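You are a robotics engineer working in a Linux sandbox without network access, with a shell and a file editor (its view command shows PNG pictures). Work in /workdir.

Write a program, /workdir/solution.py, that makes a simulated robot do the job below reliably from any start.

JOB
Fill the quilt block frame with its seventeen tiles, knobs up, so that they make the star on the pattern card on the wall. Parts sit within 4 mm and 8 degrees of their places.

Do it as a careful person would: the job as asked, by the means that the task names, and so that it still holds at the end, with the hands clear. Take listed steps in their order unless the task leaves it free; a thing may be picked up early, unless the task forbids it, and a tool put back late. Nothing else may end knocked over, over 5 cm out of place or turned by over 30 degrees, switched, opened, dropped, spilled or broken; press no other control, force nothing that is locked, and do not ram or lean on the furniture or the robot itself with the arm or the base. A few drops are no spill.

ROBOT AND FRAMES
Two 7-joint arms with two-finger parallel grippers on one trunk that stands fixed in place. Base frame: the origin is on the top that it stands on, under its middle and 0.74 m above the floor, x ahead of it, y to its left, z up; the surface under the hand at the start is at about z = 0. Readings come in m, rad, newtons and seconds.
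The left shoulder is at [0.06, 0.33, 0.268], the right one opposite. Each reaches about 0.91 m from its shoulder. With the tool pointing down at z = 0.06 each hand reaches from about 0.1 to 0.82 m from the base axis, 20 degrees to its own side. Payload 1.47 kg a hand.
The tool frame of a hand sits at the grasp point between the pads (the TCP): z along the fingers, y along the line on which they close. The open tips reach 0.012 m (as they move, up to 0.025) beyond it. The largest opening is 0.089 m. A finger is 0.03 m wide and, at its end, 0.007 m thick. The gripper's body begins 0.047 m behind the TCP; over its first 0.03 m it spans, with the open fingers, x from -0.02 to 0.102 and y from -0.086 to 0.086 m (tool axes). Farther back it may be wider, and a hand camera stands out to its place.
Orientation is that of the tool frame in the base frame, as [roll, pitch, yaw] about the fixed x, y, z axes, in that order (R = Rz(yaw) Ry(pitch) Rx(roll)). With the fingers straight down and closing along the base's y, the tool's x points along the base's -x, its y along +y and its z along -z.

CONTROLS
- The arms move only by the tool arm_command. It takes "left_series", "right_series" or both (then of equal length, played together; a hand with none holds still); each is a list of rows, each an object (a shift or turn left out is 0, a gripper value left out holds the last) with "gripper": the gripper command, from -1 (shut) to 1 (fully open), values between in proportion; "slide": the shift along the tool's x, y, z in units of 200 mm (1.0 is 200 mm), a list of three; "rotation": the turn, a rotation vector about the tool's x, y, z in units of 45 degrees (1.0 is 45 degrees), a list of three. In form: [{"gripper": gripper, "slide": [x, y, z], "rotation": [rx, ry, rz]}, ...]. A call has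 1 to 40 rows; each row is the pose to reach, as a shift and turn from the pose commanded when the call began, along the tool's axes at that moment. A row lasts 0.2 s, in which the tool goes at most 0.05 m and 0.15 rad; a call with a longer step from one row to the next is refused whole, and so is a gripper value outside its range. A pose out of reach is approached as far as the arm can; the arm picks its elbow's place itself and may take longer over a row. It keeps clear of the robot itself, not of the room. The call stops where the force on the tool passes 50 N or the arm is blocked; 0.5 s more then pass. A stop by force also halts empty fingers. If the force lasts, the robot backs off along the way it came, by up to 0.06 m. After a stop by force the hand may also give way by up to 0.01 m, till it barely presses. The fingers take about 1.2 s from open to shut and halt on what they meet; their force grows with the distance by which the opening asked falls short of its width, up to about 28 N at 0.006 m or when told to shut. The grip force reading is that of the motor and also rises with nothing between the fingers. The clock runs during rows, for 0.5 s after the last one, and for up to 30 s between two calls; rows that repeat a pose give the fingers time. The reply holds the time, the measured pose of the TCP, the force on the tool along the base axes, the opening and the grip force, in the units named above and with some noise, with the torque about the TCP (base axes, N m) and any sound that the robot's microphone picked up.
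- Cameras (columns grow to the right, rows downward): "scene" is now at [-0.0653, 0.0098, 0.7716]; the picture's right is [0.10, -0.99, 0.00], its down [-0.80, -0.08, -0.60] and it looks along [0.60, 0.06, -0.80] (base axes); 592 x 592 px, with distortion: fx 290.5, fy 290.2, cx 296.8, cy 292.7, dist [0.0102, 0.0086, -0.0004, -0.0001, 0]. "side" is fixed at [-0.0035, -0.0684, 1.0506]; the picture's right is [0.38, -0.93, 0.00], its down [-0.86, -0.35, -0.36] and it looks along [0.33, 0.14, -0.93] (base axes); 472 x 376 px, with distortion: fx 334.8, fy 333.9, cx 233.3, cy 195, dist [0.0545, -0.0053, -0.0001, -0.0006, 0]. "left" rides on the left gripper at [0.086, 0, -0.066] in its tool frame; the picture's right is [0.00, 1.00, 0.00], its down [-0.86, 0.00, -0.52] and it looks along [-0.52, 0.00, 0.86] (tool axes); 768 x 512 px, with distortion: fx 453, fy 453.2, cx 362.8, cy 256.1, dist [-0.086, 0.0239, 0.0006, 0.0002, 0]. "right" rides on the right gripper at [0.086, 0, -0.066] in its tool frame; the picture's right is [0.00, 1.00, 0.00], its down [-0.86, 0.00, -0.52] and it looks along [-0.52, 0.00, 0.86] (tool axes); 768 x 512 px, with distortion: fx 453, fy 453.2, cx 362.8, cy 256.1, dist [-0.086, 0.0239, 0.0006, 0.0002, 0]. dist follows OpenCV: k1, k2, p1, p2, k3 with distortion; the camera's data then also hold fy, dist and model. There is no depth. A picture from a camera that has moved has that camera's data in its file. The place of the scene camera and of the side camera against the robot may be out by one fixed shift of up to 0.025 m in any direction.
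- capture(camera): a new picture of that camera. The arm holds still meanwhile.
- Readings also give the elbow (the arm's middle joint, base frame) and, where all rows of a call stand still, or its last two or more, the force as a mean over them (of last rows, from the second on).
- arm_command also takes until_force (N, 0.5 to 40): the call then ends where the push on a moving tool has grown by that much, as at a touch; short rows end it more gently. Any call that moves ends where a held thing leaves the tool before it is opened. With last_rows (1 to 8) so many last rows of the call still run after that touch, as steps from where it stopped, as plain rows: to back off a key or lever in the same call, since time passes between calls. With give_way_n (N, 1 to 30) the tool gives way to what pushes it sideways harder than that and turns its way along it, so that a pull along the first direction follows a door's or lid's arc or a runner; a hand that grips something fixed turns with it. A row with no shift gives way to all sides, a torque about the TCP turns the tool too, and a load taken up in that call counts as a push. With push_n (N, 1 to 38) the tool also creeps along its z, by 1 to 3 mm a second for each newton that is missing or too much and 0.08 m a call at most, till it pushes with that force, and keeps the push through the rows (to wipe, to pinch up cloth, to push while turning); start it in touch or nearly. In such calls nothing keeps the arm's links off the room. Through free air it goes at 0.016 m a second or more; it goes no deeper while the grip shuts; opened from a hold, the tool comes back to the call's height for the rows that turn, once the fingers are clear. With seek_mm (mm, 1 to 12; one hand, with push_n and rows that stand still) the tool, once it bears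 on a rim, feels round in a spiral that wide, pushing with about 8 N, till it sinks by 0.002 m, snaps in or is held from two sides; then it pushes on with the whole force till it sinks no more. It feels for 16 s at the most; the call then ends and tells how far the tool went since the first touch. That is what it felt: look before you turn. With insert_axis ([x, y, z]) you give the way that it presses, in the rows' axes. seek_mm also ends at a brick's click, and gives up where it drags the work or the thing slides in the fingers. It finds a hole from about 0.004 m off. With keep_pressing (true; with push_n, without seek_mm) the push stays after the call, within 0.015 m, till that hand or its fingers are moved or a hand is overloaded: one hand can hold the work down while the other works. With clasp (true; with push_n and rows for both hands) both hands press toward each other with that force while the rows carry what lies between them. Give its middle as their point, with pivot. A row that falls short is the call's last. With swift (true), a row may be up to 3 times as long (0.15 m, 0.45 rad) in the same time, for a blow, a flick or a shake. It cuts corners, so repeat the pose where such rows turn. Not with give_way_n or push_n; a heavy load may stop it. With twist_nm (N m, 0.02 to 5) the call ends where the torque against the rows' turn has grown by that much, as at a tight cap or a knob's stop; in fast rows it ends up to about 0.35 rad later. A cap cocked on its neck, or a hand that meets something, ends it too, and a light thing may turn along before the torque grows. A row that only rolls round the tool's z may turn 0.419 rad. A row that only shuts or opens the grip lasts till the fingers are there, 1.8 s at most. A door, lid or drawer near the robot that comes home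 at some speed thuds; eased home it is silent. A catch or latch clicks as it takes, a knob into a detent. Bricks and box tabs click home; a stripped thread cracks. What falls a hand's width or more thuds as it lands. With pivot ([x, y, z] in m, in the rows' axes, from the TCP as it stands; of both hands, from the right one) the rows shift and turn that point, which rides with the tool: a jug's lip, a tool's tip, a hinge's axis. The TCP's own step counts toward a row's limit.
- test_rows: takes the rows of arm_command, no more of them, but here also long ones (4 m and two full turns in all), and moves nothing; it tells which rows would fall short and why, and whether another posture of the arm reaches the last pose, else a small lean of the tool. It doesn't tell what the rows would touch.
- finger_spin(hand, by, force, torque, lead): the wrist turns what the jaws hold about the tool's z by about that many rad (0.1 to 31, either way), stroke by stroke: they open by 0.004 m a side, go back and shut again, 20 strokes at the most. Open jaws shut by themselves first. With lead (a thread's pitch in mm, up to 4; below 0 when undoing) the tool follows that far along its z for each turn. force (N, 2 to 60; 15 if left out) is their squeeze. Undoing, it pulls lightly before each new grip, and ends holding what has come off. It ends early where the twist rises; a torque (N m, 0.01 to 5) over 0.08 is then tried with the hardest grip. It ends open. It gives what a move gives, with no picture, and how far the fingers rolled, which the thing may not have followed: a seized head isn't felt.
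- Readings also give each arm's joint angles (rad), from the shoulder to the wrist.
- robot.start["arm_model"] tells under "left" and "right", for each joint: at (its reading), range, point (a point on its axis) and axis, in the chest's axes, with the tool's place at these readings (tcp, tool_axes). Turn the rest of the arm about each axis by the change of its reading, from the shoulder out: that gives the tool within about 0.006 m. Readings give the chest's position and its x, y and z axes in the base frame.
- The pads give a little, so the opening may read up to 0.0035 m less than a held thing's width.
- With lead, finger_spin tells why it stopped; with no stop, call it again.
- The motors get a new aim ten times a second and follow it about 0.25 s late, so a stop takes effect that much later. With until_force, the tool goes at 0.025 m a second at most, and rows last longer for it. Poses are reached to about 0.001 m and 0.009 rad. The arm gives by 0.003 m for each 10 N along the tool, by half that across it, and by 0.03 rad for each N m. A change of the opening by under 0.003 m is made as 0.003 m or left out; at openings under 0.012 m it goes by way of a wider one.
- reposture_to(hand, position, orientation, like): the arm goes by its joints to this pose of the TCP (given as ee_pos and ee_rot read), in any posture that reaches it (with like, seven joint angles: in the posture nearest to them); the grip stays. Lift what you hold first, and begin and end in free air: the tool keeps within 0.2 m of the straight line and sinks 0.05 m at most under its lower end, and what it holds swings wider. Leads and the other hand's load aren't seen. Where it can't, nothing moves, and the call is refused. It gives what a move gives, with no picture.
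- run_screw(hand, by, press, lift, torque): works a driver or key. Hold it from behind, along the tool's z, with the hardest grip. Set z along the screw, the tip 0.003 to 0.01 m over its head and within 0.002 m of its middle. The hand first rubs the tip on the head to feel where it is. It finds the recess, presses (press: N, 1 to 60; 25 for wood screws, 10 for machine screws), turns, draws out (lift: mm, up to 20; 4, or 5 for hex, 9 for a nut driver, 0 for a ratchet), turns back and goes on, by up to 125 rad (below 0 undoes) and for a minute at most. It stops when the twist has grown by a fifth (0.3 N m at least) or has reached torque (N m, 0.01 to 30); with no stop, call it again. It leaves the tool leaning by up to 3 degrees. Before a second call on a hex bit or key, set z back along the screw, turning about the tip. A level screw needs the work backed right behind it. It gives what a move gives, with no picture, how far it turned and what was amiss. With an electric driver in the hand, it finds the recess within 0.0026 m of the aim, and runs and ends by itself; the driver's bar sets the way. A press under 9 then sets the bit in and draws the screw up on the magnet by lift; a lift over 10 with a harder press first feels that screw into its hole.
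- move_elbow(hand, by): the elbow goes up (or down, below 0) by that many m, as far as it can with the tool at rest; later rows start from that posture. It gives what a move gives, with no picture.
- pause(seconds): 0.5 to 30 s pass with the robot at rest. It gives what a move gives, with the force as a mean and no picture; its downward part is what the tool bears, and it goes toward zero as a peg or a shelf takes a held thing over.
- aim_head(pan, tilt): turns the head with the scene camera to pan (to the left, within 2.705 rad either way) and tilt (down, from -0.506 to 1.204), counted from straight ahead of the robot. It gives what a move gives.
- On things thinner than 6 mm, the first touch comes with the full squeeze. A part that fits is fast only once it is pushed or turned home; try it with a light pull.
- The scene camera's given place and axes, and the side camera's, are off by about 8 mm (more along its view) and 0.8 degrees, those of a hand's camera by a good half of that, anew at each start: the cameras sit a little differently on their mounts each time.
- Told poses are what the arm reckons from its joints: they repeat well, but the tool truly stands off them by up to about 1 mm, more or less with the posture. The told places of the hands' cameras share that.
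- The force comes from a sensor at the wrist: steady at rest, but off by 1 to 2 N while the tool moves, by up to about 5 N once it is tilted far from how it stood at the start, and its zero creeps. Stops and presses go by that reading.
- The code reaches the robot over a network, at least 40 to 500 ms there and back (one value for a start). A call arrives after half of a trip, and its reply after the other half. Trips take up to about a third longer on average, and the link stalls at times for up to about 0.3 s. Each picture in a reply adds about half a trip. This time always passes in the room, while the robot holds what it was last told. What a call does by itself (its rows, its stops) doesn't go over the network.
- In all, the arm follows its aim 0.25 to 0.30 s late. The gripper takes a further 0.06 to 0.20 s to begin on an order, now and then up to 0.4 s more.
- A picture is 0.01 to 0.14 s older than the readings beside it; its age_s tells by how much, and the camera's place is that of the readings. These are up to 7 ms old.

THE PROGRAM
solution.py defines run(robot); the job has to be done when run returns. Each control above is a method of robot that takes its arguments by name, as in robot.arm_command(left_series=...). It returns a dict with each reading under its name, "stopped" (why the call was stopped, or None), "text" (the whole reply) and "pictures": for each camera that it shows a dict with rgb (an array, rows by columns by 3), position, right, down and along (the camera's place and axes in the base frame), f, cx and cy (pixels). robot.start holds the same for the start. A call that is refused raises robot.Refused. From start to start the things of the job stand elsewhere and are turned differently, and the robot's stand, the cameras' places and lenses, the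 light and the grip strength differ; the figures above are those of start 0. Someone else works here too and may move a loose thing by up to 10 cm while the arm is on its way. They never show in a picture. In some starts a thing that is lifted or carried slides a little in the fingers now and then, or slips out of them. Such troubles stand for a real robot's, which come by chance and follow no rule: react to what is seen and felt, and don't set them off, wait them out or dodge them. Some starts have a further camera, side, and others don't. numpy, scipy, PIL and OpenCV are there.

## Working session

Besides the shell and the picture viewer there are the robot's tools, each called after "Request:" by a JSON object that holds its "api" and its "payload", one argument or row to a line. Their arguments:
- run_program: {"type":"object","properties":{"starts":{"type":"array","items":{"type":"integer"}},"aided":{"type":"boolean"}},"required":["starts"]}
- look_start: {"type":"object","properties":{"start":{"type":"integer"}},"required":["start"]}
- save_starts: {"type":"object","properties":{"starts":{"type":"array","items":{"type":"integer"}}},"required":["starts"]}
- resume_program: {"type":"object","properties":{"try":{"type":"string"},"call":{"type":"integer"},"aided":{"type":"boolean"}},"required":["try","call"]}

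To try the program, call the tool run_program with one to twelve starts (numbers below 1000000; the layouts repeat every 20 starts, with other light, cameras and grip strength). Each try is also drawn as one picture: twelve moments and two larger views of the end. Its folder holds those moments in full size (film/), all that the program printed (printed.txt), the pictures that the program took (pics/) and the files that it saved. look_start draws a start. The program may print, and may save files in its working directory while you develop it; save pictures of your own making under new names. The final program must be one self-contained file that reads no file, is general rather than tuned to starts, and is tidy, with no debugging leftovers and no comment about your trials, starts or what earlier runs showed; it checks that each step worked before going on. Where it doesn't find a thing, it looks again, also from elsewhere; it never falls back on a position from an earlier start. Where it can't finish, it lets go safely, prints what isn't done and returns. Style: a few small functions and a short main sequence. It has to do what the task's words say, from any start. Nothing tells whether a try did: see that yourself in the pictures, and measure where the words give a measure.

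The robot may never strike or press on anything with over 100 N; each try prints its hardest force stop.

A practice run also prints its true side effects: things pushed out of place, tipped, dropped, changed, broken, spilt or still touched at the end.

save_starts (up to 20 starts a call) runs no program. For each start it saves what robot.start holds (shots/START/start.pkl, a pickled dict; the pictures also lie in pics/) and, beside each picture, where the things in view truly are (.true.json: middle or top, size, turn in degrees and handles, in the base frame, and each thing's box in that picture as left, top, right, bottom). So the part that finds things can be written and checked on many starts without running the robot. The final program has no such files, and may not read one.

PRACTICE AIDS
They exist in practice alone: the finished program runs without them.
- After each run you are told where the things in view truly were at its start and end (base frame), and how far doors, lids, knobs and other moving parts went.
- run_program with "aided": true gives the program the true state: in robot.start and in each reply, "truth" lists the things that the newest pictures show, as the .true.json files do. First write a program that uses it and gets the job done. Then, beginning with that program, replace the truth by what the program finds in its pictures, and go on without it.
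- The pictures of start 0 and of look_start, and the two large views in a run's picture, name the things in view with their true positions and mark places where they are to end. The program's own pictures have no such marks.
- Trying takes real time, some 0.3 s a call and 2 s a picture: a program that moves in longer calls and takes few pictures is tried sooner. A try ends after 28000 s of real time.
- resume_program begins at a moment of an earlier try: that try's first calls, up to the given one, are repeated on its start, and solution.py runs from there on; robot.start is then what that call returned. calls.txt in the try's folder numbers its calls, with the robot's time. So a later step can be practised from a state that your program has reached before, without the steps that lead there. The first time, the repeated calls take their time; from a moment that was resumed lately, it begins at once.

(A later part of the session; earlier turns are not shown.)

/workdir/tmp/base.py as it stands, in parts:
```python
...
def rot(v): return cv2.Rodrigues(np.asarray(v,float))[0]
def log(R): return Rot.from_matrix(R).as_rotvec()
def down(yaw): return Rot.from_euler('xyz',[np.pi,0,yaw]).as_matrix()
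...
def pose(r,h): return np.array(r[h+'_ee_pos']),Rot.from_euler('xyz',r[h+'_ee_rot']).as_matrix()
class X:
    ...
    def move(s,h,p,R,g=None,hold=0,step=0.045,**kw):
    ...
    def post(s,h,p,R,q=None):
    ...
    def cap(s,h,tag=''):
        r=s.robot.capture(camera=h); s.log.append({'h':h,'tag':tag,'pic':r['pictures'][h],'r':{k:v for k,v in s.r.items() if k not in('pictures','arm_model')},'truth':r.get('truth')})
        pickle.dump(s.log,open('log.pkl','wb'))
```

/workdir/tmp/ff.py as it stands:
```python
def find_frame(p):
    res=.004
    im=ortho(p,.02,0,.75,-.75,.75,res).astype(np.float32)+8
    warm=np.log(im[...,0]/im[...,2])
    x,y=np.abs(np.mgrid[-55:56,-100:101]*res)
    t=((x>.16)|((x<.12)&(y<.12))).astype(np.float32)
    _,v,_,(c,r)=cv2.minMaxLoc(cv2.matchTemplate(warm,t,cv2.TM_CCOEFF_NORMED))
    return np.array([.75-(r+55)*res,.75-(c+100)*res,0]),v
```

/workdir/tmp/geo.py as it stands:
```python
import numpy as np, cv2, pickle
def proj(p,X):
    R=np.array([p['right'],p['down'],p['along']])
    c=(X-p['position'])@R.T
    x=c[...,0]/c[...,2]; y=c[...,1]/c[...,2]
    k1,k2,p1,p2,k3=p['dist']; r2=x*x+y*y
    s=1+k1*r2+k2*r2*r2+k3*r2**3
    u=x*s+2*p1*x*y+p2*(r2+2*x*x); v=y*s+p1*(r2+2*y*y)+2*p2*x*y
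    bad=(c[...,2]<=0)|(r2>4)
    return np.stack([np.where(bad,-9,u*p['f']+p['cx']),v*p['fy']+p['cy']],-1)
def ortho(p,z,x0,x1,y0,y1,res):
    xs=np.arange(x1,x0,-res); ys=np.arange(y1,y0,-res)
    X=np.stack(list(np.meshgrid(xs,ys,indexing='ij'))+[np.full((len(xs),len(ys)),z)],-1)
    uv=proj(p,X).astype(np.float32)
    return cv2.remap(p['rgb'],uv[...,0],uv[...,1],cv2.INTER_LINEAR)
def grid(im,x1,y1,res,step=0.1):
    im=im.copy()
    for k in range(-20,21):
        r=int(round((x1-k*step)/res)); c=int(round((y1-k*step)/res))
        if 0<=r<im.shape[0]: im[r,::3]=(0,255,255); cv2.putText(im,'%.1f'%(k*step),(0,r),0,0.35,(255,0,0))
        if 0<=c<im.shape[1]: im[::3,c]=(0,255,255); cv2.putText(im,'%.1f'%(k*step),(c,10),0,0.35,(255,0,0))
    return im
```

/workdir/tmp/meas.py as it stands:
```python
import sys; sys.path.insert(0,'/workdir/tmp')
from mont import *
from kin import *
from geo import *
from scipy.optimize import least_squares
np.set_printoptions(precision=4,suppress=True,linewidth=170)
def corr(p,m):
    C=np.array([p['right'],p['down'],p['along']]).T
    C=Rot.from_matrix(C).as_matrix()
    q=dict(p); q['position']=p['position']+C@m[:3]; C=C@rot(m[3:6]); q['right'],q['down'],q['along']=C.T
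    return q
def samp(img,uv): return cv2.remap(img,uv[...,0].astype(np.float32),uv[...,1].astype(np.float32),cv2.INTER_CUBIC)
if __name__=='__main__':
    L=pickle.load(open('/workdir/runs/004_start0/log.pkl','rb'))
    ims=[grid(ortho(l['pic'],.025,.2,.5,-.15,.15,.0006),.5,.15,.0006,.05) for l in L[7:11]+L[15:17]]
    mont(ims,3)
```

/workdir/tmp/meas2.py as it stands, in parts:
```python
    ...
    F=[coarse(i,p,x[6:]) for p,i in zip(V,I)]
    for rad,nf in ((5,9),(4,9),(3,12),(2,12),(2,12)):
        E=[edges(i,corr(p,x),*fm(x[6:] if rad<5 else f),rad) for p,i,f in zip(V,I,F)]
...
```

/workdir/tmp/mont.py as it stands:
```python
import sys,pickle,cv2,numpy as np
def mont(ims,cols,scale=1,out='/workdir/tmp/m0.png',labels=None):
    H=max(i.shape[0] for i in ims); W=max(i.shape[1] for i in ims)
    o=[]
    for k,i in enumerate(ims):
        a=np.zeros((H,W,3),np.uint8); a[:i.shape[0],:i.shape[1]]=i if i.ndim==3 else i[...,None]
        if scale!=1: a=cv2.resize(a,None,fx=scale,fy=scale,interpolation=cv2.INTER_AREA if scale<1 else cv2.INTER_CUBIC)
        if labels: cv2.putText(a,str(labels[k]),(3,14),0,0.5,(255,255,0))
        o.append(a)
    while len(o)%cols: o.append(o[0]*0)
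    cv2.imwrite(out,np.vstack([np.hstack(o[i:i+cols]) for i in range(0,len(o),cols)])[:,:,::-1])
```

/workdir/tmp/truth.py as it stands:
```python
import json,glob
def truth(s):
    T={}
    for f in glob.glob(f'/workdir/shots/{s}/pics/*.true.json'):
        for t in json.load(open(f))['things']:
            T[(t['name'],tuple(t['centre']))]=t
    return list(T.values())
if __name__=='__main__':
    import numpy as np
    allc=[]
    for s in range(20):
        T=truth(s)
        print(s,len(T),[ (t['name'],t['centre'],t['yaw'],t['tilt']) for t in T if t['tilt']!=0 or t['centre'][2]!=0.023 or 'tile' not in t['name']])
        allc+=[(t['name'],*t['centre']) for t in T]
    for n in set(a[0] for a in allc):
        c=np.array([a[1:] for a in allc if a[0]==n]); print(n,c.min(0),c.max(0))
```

```bash
cd /workdir/tmp; sed -i 's/(3,12),(2,12),(2,12)/(3,11),(2,11),(2,11)/' meas2.py; python3 meas2.py | cut -c1-110; cat > a.py <<'E'
from meas import *
M=pickle.load(open('M0.pkl','rb'))
ims=[]
for st in (0,13,3,14):
    L=pickle.load(open(f'/workdir/runs/005_start{st}/log.pkl','rb'))
    for h in ('left','right'):
        x=M[st,h]; out=[]
        for l in L:
            if l['h']!=h: continue
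            p=corr(l['pic'],x)
            o=np.concatenate([ortho(p,.009,x[6]-.14,x[6]+.14,x[7]+a,x[7]+a+.3,.005).reshape(-1,3) for a in (.15,-.45)])
            o=o[o.sum(1)>0]
            if len(o)>200:
                m=np.median(o,0); out.append('%d:%.2f,%.2f'%(m[1],np.log(m[0]/m[1]),np.log(m[2]/m[1])))
        print(st,h,' '.join(out))
    if st in(13,3): ims+=[l['pic']['rgb'] for l in L if l['h']=='left' and l['tag']=='survey'][1:]+[[l['pic']['rgb'] for l in L if l['h']=='right' and l['tag']=='survey'][0]]
mont(ims,3,.66)
E
python3 a.py
```

```text
0 left [  2.23   0.36  -5.46  -6.75  11.46  -5.24 339.82  -0.55  -0.91 100.59 116.27  25.  ] 903 [0.17, 0.44, 
0 right [  4.02   1.25   3.5    6.15   0.09  -0.62 340.28  -0.21  -0.34 100.5  116.19  25.  ] 852 [0.25, 0.22,
13 left [ -2.17  -0.12   3.07  -3.17  -4.1    4.94 339.27  -0.16  -0.01 100.53 116.23  25.  ] 859 [0.24, 0.43,
13 right [ -0.44   2.26  -2.43  -1.52  -2.68  -1.78 339.71  -0.03  -0.65 100.53 116.29  25.  ] 875 [0.15, 0.18
3 left [  1.02  -6.19   0.76   0.35   6.46   3.36 339.85  -0.9   -1.48 100.61 116.31  25.  ] 847 [0.28, 0.31, 
3 right [  1.6    1.09  -8.81  -0.21  -2.08   7.82 339.37  -0.79   0.96 100.43 116.15  25.  ] 915 [0.14, 0.35,
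14 left [   1.85   -3.83   -6.24   -8.18    7.56    5.06  289.62 -100.49   -0.46  100.53  116.21   25.  ] 922 
14 right [   4.09   -0.74    6.17    0.59   -0.26    5.27  289.64 -100.43   -0.37  100.6   116.28   25.  ] 818
0 left 88:-0.01,-0.02 83:-0.01,-0.04 89:-0.01,-0.02 85:-0.01,-0.06 80:-0.03,-0.05 81:-0.01,-0.03 81:-0.01,-0.06 97:0.00,-0.02 78:0.00,-0.01 86:-0.01,-0.04 92:-0.01,-0.01 102:-0.01,-0.03 94:-0.01,-0.02 96:-0.01,-0.02
0 right 81:-0.04,0.00 88:-0.02,-0.01 68:-0.06,-0.05 77:0.00,-0.01 63:-0.02,-0.02 79:-0.01,-0.03 77:-0.01,-0.01 74:-0.01,-0.32 81:-0.03,-0.03 74:-0.03,0.00 81:-0.03,0.01 75:-0.03,0.01 84:-0.04,0.00 88:-0.02,0.01
13 left 81:0.00,-0.03 72:0.00,-0.09 92:0.00,-0.04 86:0.01,-0.14 79:0.01,-0.03 85:0.00,-0.04 79:0.00,-0.07 79:0.01,0.00 82:0.02,-0.02 83:0.00,-0.05 87:0.00,-0.05 82:0.00,-0.06 86:0.00,-0.04 96:0.00,-0.02
13 right 83:-0.08,0.04 92:-0.08,-0.03 81:-0.08,-0.03 79:-0.07,0.03 68:-0.08,-0.01 80:-0.05,0.01 74:-0.07,0.01 81:-0.05,-0.27 85:-0.09,0.00 80:-0.08,0.02 81:-0.09,0.02 86:-0.07,0.03 83:-0.09,0.02 91:-0.08,0.02
3 left 86:0.17,-0.16 78:0.18,-0.15 87:0.17,-0.18 82:0.18,-0.26 77:0.19,-0.17 76:0.19,-0.17 83:0.19,-0.18 80:0.17,-0.13 90:0.18,-0.16 90:0.18,-0.18 83:0.17,-0.17 92:0.17,-0.20 88:0.17,-0.16 97:0.17,-0.17
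3 right 78:0.04,-0.05 77:0.05,-0.14 72:0.05,-0.10 79:0.05,-0.07 73:0.07,-0.07 76:0.05,-0.05 65:0.06,-0.06 75:0.06,-0.24 80:0.04,-0.08 72:0.05,-0.06 80:0.05,-0.05 91:0.04,-0.03 74:0.05,-0.04 76:0.04,-0.05
14 left 69:0.11,-0.14 73:0.12,-0.13 72:0.11,-0.15 62:0.11,-0.16 68:0.11,-0.18 69:0.11,-0.14 66:0.11,-0.15 68:0.11,-0.11 73:0.12,-0.10 71:0.11,-0.15 72:0.11,-0.13 66:0.11,-0.16 71:0.11,-0.14 71:0.11,-0.14
14 right 87:0.01,-0.05 81:0.00,-0.15 63:0.03,-0.08 74:0.03,-0.09 72:0.03,-0.09 77:0.01,-0.05 84:0.01,-0.06 72:0.03,-0.31 75:0.03,-0.07 79:0.00,-0.05 86:0.00,-0.05 80:0.00,-0.06 85:0.01,-0.05 92:0.00,-0.06
```

View /workdir/tmp/m0.png

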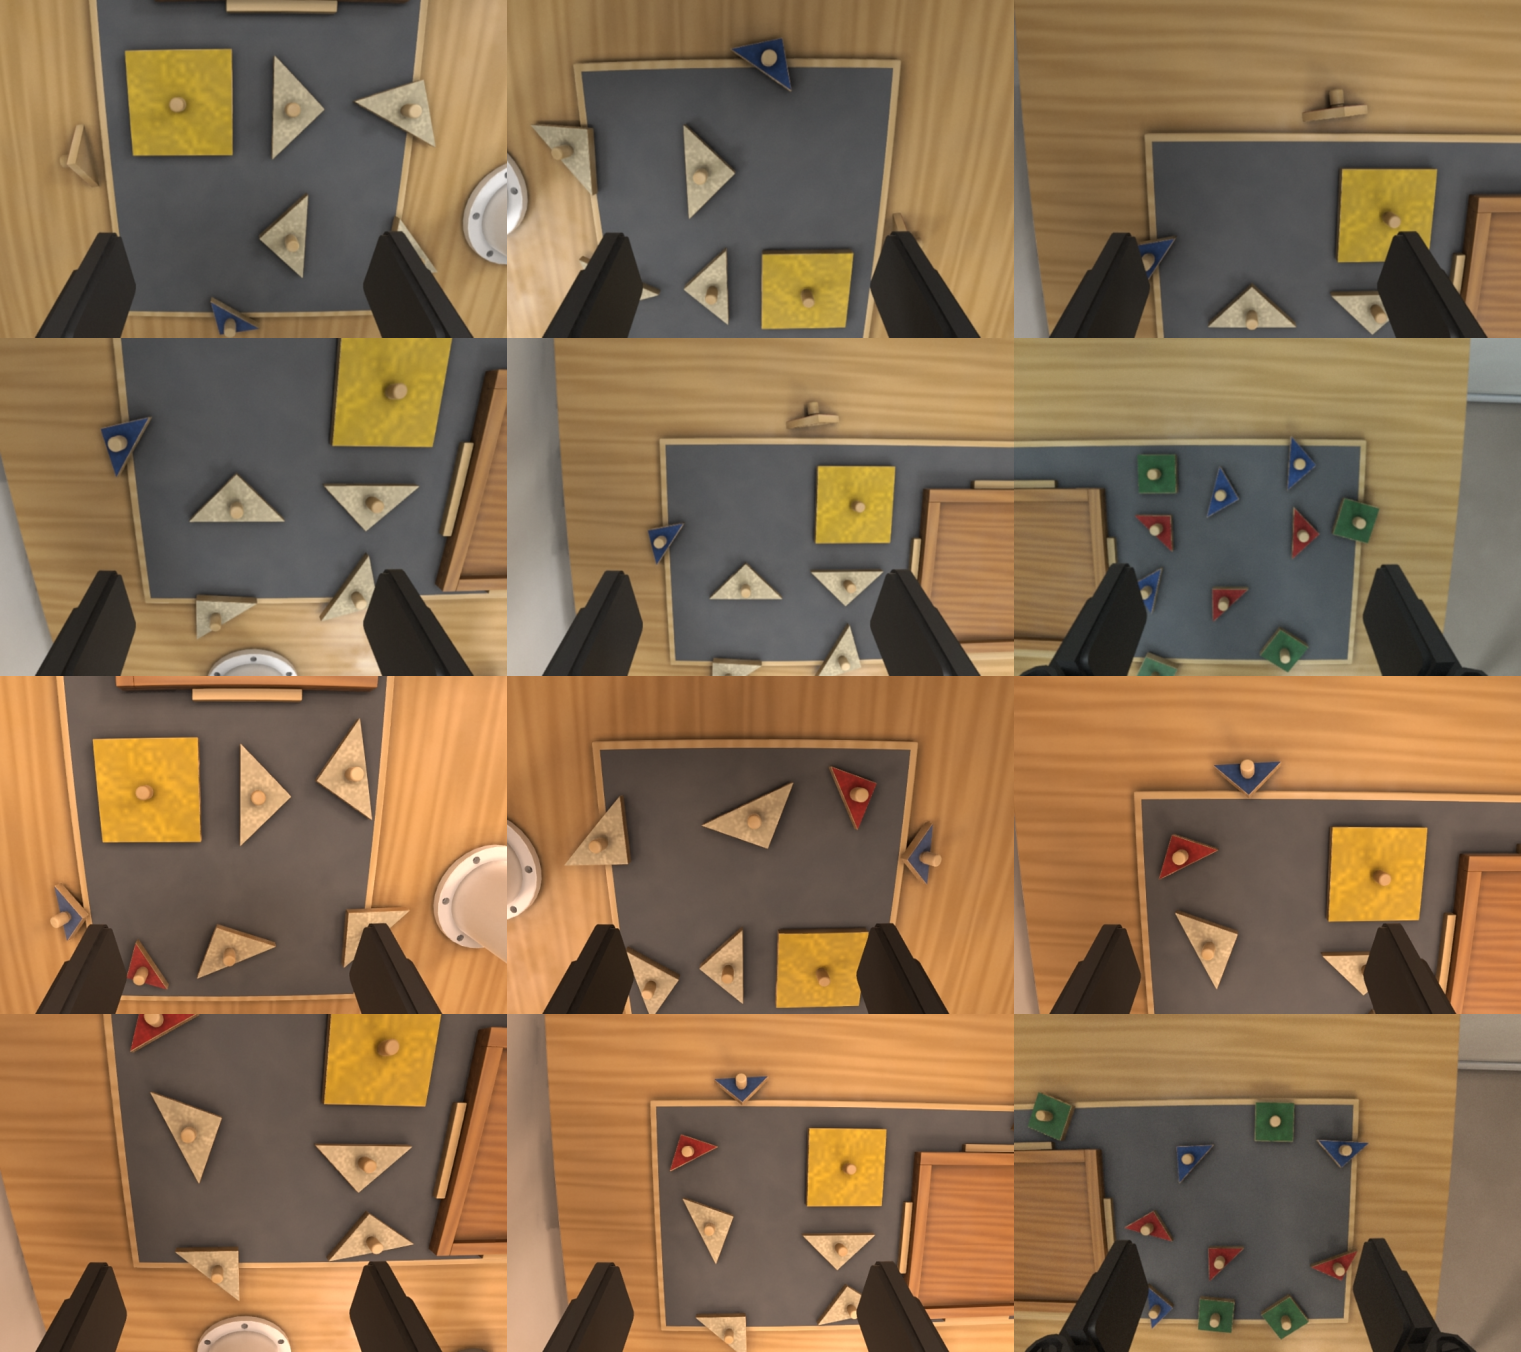

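```bash
cd /workdir; cat tmp/base.py tmp/geo.py tmp/ff.py > solution.py; cat >> solution.py <<'E'
import sys
def run(robot):
    sys.stdout=open('out.txt','w')
    x=X(robot); h='right'
    def tr(n,c):
        t=min((t for t in x.log[-1]['truth'] if n in t['name']),key=lambda t:np.linalg.norm(np.array(t['centre'][:2])-c[:2]))
        print('TRUTH',t['centre'],t['yaw'],t['tilt']); return t
    x.post('left',[.38,.33,.25],down(0))
    for n,c,off in (('small square',[.475,-.19],0),('red',[.289,-.283],.0494/6)):
      c=np.array(c)
      for roll,dy in ((0,.35),(0,.15),(.3,0),(.45,0),(.6,0)):
        x.post(h,np.r_[c,.125],down(0)); x.cap(h,'look'); t=tr(n,c)
        a=np.radians(t['yaw']); k=np.r_[t['centre'][:2],0]+rot([0,0,a])@[-off,-off,0]+[0,0,.027]
        a=(a+np.pi/4)%(np.pi/2)-np.pi/4
        R=down(a+dy)@rot([roll,0,0]); z=R[:,2]
        p=k-z*(.0175+roll*.012)
        print('=====',n,roll,dy)
        x.move(h,p-z*.03,R,g=-.42+roll*.1); x.move(h,p,R,until_force=4,step=.005)
        x.move(h,*x.cmd[h],g=-1); x.cap(h,'grip'); tr(n,c)
        x.move(h,p+[0,0,.035],R,step=.005); x.cap(h,'held'); tr(n,c)
        R=down(a+dy)
        x.move(h,np.r_[k[:2],.065],R)
        if roll==0:
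            for i in range(3):
                e=np.r_[k[:2],.065]-pose(x.r,h)[0]; print('E',e*1000)
                x.move(h,x.cmd[h][0]+e,R)
        x.move(h,np.r_[x.cmd[h][0][:2],.04],R,until_force=3,step=.003)
        x.move(h,*x.cmd[h],g=-.4); x.move(h,np.r_[k[:2],.125],R)
    sys.stdout.flush()
E
```

```text
(no output)
```

Request:
{"api": "run_program", "payload": {
  "starts": [0],
  "aided": true
}}

```text
start 0: the program ran to its end; ended at 160 s after 133 calls; force stops 0; side effects: none; picture: runs/006_start0/film.png
truly, at the start (base frame, m): large square tile middle [0.481, 0.193, 0.023], turned 110.0 degrees; small square tile middle [0.475, -0.19, 0.023], turned -90.0 degrees; large triangle tile middle [0.346, 0.215, 0.023], turned -45.0 degrees; blue triangle tile middle [0.41, 0.461, 0.023], turned 13.0 degrees; red triangle tile middle [0.507, 0.322, 0.023], turned 150.0 degrees; small square tile middle [0.421, -0.433, 0.023], turned 59.0 degrees; large triangle tile middle [0.219, 0.197, 0.023], turned -30.0 degrees; blue triangle tile middle [0.517, -0.304, 0.023], turned -71.0 degrees; red triangle tile middle [0.397, -0.182, 0.023], turned 90.0 degrees; small square tile middle [0.238, -0.19, 0.023], turned -90.0 degrees; large triangle tile middle [0.36, 0.338, 0.023], turned -152.0 degrees; blue triangle tile middle [0.323, -0.177, 0.023], turned 0.0 degrees; red triangle tile middle [0.289, -0.283, 0.023], turned -38.0 degrees; small square tile middle [0.219, -0.389, 0.023], turned 43.0 degrees; large triangle tile middle [0.168, 0.438, 0.013], turned 124.0 degrees; blue triangle tile middle [0.327, -0.388, 0.023], turned -90.0 degrees
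truly, at the end (base frame, m): large square tile middle [0.481, 0.193, 0.023], turned 110.0 degrees; small square tile middle [0.478, -0.185, 0.023], turned -97.0 degrees; large triangle tile middle [0.346, 0.215, 0.023], turned -45.0 degrees; blue triangle tile middle [0.41, 0.461, 0.023], turned 13.0 degrees; red triangle tile middle [0.507, 0.322, 0.023], turned 150.0 degrees; small square tile middle [0.421, -0.433, 0.023], turned 59.0 degrees; large triangle tile middle [0.219, 0.197, 0.023], turned -30.0 degrees; blue triangle tile middle [0.517, -0.304, 0.023], turned -71.0 degrees; red triangle tile middle [0.397, -0.182, 0.023], turned 90.0 degrees; small square tile middle [0.238, -0.19, 0.023], turned -90.0 degrees; large triangle tile middle [0.36, 0.338, 0.023], turned -152.0 degrees; blue triangle tile middle [0.323, -0.177, 0.023], turned 0.0 degrees; red triangle tile middle [0.29, -0.283, 0.023], turned -39.0 degrees; small square tile middle [0.219, -0.389, 0.023], turned 43.0 degrees; large triangle tile middle [0.168, 0.438, 0.013], turned 124.0 degrees; blue triangle tile middle [0.327, -0.388, 0.023], turned -90.0 degrees
```

```bash
cd /workdir; grep -E '^(====|TRUTH|E )' runs/006_start0/out.txt | tr '\n' ' ' | sed 's/=====/\n/g; s/TRUTH//g'; echo; grep -A16 '===== small square 0.45' runs/006_start0/out.txt | grep ^move | sed -E 's/rt .*\] F/F/; s/stopped in.*got/STOP/' | cut -c12-200; cd tmp; python3 -c "
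from mont import *
L=pickle.load(open('../runs/006_start0/log.pkl','rb'))
A=[l for l in L if l['tag']=='grip']; B=[l for l in L if l['tag']=='held']
A=A[:5]+B[:5]+A[5:]+B[5:]
mont([l['pic']['rgb'][220:460,200:500] for l in A],5,1,labels=[l['r']['right_grip_width'] for l in A])"
```

```text
 [0.475, -0.19, 0.023] -90.0 0 
 small square 0 0.35  [0.475, -0.19, 0.023] -90.0 0  [0.475, -0.19, 0.058] -90.0 0 E [ 0.1 -0.1  0.1] E [ 0.2 -0.1  0.1] E [ 0.1 -0.1  0.1]  [0.476, -0.19, 0.023] -90.0 0 
 small square 0 0.15  [0.476, -0.19, 0.023] -90.0 0  [0.476, -0.19, 0.058] -90.0 0 E [ 0.2  0.3 -0.2] E [ 0.1  0.1 -0.4] E [ 0.   0.  -0.1]  [0.477, -0.189, 0.023] -90.0 0 
 small square 0.3 0  [0.478, -0.189, 0.028] -93.0 13  [0.476, -0.188, 0.06] -93.0 16  [0.477, -0.189, 0.023] -93.0 0 
 small square 0.45 0  [0.479, -0.188, 0.026] -97.0 9  [0.476, -0.186, 0.055] -98.0 23  [0.477, -0.188, 0.023] -99.0 0 
 small square 0.6 0  [0.478, -0.187, 0.023] -97.0 0  [0.477, -0.185, 0.023] -97.0 0  [0.289, -0.283, 0.023] -38.0 0 
 red 0 0.35  [0.289, -0.283, 0.023] -39.0 0  [0.289, -0.283, 0.058] -39.0 0 E [ 0.8431 -0.019   0.5   ] E [-0.3569 -0.419  -0.6   ] E [-0.3569  0.481   0.1   ]  [0.29, -0.283, 0.023] -39.0 0 
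 red 0 0.15  [0.29, -0.283, 0.023] -39.0 0  [0.29, -0.283, 0.058] -39.0 0 E [ 0.1201 -0.1171  0.2   ] E [-0.0799 -0.1171 -0.1   ] E [-0.0799 -0.1171 -0.1   ]  [0.29, -0.283, 0.023] -39.0 0 
 red 0.3 0  [0.29, -0.283, 0.023] -39.0 0  [0.29, -0.283, 0.023] -39.0 0  [0.29, -0.283, 0.023] -39.0 0 
 red 0.45 0  [0.29, -0.283, 0.023] -39.0 0  [0.29, -0.283, 0.023] -39.0 0  [0.29, -0.283, 0.023] -39.0 0 
 red 0.6 0  [0.29, -0.283, 0.023] -39.0 0  [0.29, -0.283, 0.023] -39.0 0 
[ 0.4758 -0.212   0.0746] err [ 0.6   0.08 -0.13] [ 0.0007  0.002  -0.0016] None F [0.4, -0.6, -0.5] [0.07, 0.07, 0.01] w 0.0265 0.0
[ 0.4765 -0.1989  0.0476] err [ 0.22 -0.55  1.08] [0.0007 0.002  0.0004] STOP F [-0.6, -0.2, 0.8] [-0.01, -0.03, -0.01] w 0.0265 0.2
[ 0.4767 -0.1995  0.0487] err [1.9 1.1 3.9] [ 0.0007 -0.005   0.001 ] None F [-0.6, 1.7, 7.0] [-0.01, -0.02, -0.01] w 0.0148 28.1
[ 0.4765 -0.1989  0.0826] err [-0.48 -0.25 -0.72] [0.0007 0.002  0.0004] None F [-0.4, -0.2, -0.2] [-0.01, -0.04, -0.04] w 0.0127 27.7
[ 0.477 -0.189  0.065] err [-0.8  0.5 -0.5] [-0.0078 -0.0036  0.0003] None F [-0.3, 0.0, 0.0] [0.0, -0.05, 0.0] w 0.0127 27.8
[ 0.477 -0.189  0.04 ] err [-0.1  0.7 13.4] [-0.0038 -0.0038  0.0004] STOP F [0.0, -0.1, 0.3] [0.03, -0.01, 0.01] w 0.0127 27.7
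[ 0.4769 -0.1883  0.0534] err [0. 0. 0.] [ 0.     0.    -0.002] None F [0.1, -0.1, 0.4] [0.02, 0.01, 0.01] w 0.0268 0.1
[ 0.477 -0.189  0.125] err [-0.5 -1.3  0.7] [ 0.0035 -0.0012 -0.0006] None F [0.0, -0.3, 0.3] [0.03, -0.02, 0.02] w 0.0268 0.2
[ 0.4722 -0.2185  0.0721] err [-0.17  0.01  0.15] [-0.002  -0.0037 -0.0029] None F [-0.2, 0.0, 0.0] [-0.07, 0.01, -0.02] w 0.0268 0.1
[ 0.4748 -0.2018  0.0474] err [ 0.28 -1.43  2.01] [-0.0037 -0.0014 -0.0019] STOP F [-0.3, -0.2, 0.7] [-0.05, -0.03, -0.04] w 0.0268 0.0
```

View /workdir/tmp/m0.png

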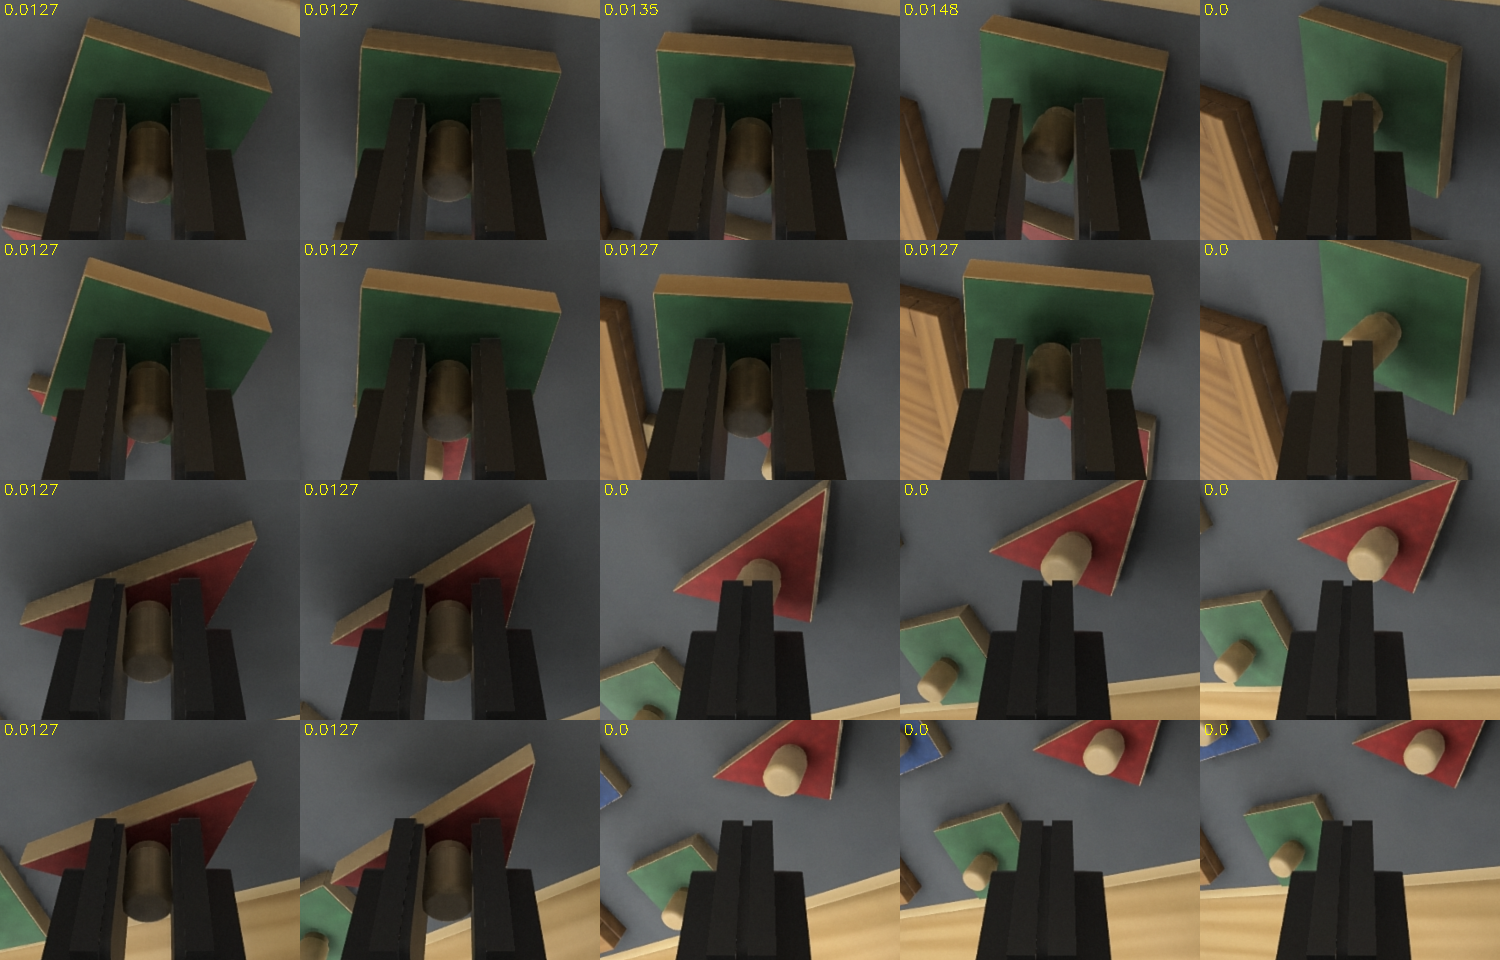

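```bash
cd /workdir/tmp; grep -A3 '===== red 0.3 0' ../runs/006_start0/out.txt | cut -c1-260; cat > a.py <<'E'
from meas import *
M=pickle.load(open('M0.pkl','rb'))
ims=[]
for st,k in ((0,4),(3,4),(14,4)):
    L=pickle.load(open(f'/workdir/runs/005_start{st}/log.pkl','rb'))
    h='left'; x=M[st,h]
    p=corr([l['pic'] for l in L if l['h']==h and l['tag']=='survey'][k],x)
    o=ortho(p,.009,x[6]-.14,x[6]+.14,x[7]+.15,x[7]+.45,.005).reshape(-1,3); o=o[o.min(1)>0].astype(float)
    w=np.median(o/o[:,1:2],0)
    a=np.log(cv2.GaussianBlur(p['rgb'].astype(np.float32),(0,0),.8)/w+1)
    f=lambda v,lo,hi: cv2.applyColorMap(np.clip((v-lo)/(hi-lo)*255,0,255).astype(np.uint8),cv2.COLORMAP_TURBO)[:,:,::-1]
    ims+=[i[180:,130:700] for i in (p['rgb'],f(a[...,1]-a[...,2],0,.7),f(a[...,2],3.8,5.3))]
mont(ims,3,.9)
E
python3 a.py
```

```text
===== red 0.3 0
move right [ 0.2689 -0.296   0.0758] err [1.28 2.05 2.98] [-0.0156  0.0084  0.0347] None rt 1.37 clk 116.8 [0.696, -1.948, -1.499, 3.159, -1.438, 1.669, 1.374] F [0.2, -0.3, 0.3] [0.02, 0.05, 0.04] w 0.0268 0.0
move right [ 0.2745 -0.2891  0.0472] err [-0.7  -3.14 16.84] [-0.0134  0.0079  0.0347] None rt 0.57 clk 118.2 [0.677, -1.977, -1.642, 3.161, -1.573, 1.702, 1.361] F [0.3, -0.5, 0.3] [0.04, 0.05, 0.04] w 0.0268 0.1
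move right [ 0.2745 -0.2891  0.0472] err [-0.7  -3.14 16.74] [-0.0134  0.0079  0.0327] None rt 0.59 clk 119.6 [0.675, -1.977, -1.642, 3.161, -1.573, 1.702, 1.361] F [0.0, -0.6, 0.6] [0.04, 0.01, 0.04] w 0.0 22.1
```

View /workdir/tmp/m0.png

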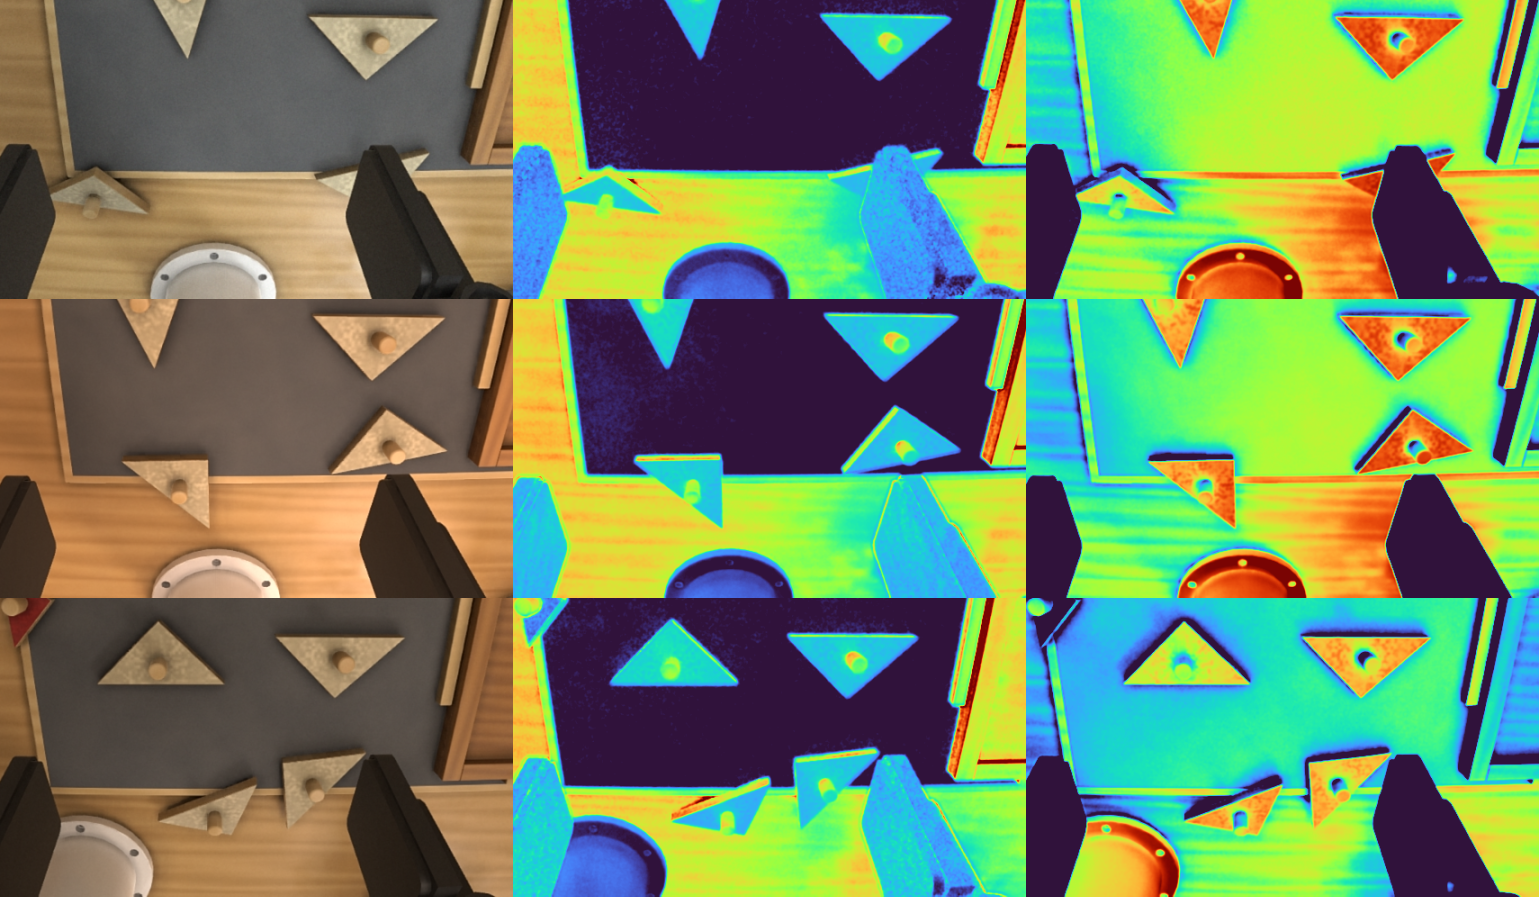

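```bash
cd /workdir/tmp; cat > a.py <<'E'
from meas import *
from truth import truth
from collections import defaultdict
exec(open('ff.py').read())
S=defaultdict(list)
for s in range(20):
    d=pickle.load(open(f'../shots/{s}/start.pkl','rb')); c,_=find_frame(d['pictures']['scene']); c[0]-=.018
    T=truth(s)
    print(s,[t['yaw'] for t in T if t['yaw']%45==0][:3],end='; ')
    for h in ('left','right'):
        p=d['pictures'][h]
        o=np.concatenate([ortho(p,.009,c[0]-.14,c[0]+.14,c[1]+a,c[1]+a+.3,.005).reshape(-1,3) for a in (.15,-.45)]); o=o[o.min(1)>0].astype(float)
        if len(o)<500: continue
        w=np.median(o/o[:,1:2],0)
        a=np.log(cv2.GaussianBlur(p['rgb'].astype(np.float32),(0,0),.8)/w+4).astype(np.float32)
        for t in T+[{'name':'table','centre':c+[.28,y,0],'tilt':0,'yaw':0,'size':[.1]} for y in(-.2,.2)]+[{'name':'frame','centre':c+[.06,0,0],'tilt':0,'yaw':0,'size':[.05]}]:
            if t['tilt']: continue
            L=t['size'][0]; g=np.random.rand(200,2)-.5
            if 'tri' in t['name']: g=g[g.sum(1)<0]; g=(g+1/6)*.75-1/6
            else: g*=.8
            P=np.c_[g*L,np.zeros(len(g))]@rot([0,0,np.radians(t['yaw'])]).T+np.r_[t['centre'][:2],.016]
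            uv=proj(p,P)
            if (uv<0).any() or (uv>[767,330]).any(): continue
            v=samp(a,uv[None])[0]
            S[t['name']].append([np.median(v[:,0]-v[:,1]),np.median(v[:,1]-v[:,2]),np.exp(np.median(v[:,1]))])
print()
for k,v in S.items():
    v=np.array(v); print(k,len(v),*[np.round(np.percentile(v[:,i],[0,10,50,90,100]),2) for i in range(3)])
E
python3 a.py
```

```text
0 [-90.0, -45.0, 90.0]; 1 [-90.0, 90.0, -90.0]; 2 [-90.0, -45.0, -90.0]; 3 [-90.0, -45.0, 180.0]; 4 [-135.0, -90.0, 90.0]; 5 [90.0, 0.0, 180.0]; 6 [-90.0, 180.0, 90.0]; 7 [-90.0, -90.0, -45.0]; 8 [-90.0, -45.0, -90.0]; 9 [-90.0, -45.0, -90.0]; 10 [-90.0, -45.0, -90.0]; 11 [-90.0, -90.0, -45.0]; 12 [-90.0, -90.0, -45.0]; 13 [-90.0, -90.0, -45.0]; 14 [-90.0, -90.0, -45.0]; 15 [-90.0, -90.0, -45.0]; 16 [-90.0, -90.0, -90.0]; 17 [-90.0, -90.0, -45.0]; 18 [-90.0, -45.0, -90.0]; 19 [-90.0, 135.0, 0.0]; 
large square tile 19 [0.16 0.17 0.17 0.18 0.19] [0.84 1.01 1.03 1.04 1.06] [122.93 127.07 142.73 154.62 167.45]
blue triangle tile 36 [-0.29 -0.28 -0.16  0.06  0.13] [-0.41 -0.4  -0.31  0.03  0.2 ] [ 52.55  56.56  64.34  82.4  105.49]
red triangle tile 42 [0.32 0.51 0.77 0.96 0.99] [0.06 0.08 0.11 0.2  0.29] [36.1  42.47 56.66 67.13 89.23]
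frame 33 [0.27 0.29 0.3  0.32 0.34] [0.34 0.38 0.4  0.42 0.46] [ 95.87 102.58 117.02 130.8  155.21]
small square tile 44 [-0.44 -0.43 -0.39 -0.33 -0.19] [0.3  0.34 0.38 0.41 0.42] [ 65.09  75.48  94.   105.   112.92]
table 3 [0.21 0.21 0.22 0.22 0.22] [0.43 0.43 0.43 0.43 0.43] [123.64 125.39 132.37 137.61 138.92]
large triangle tile 8 [0.07 0.07 0.07 0.08 0.09] [0.2  0.2  0.21 0.22 0.22] [124.92 137.46 157.62 165.45 175.48]
```

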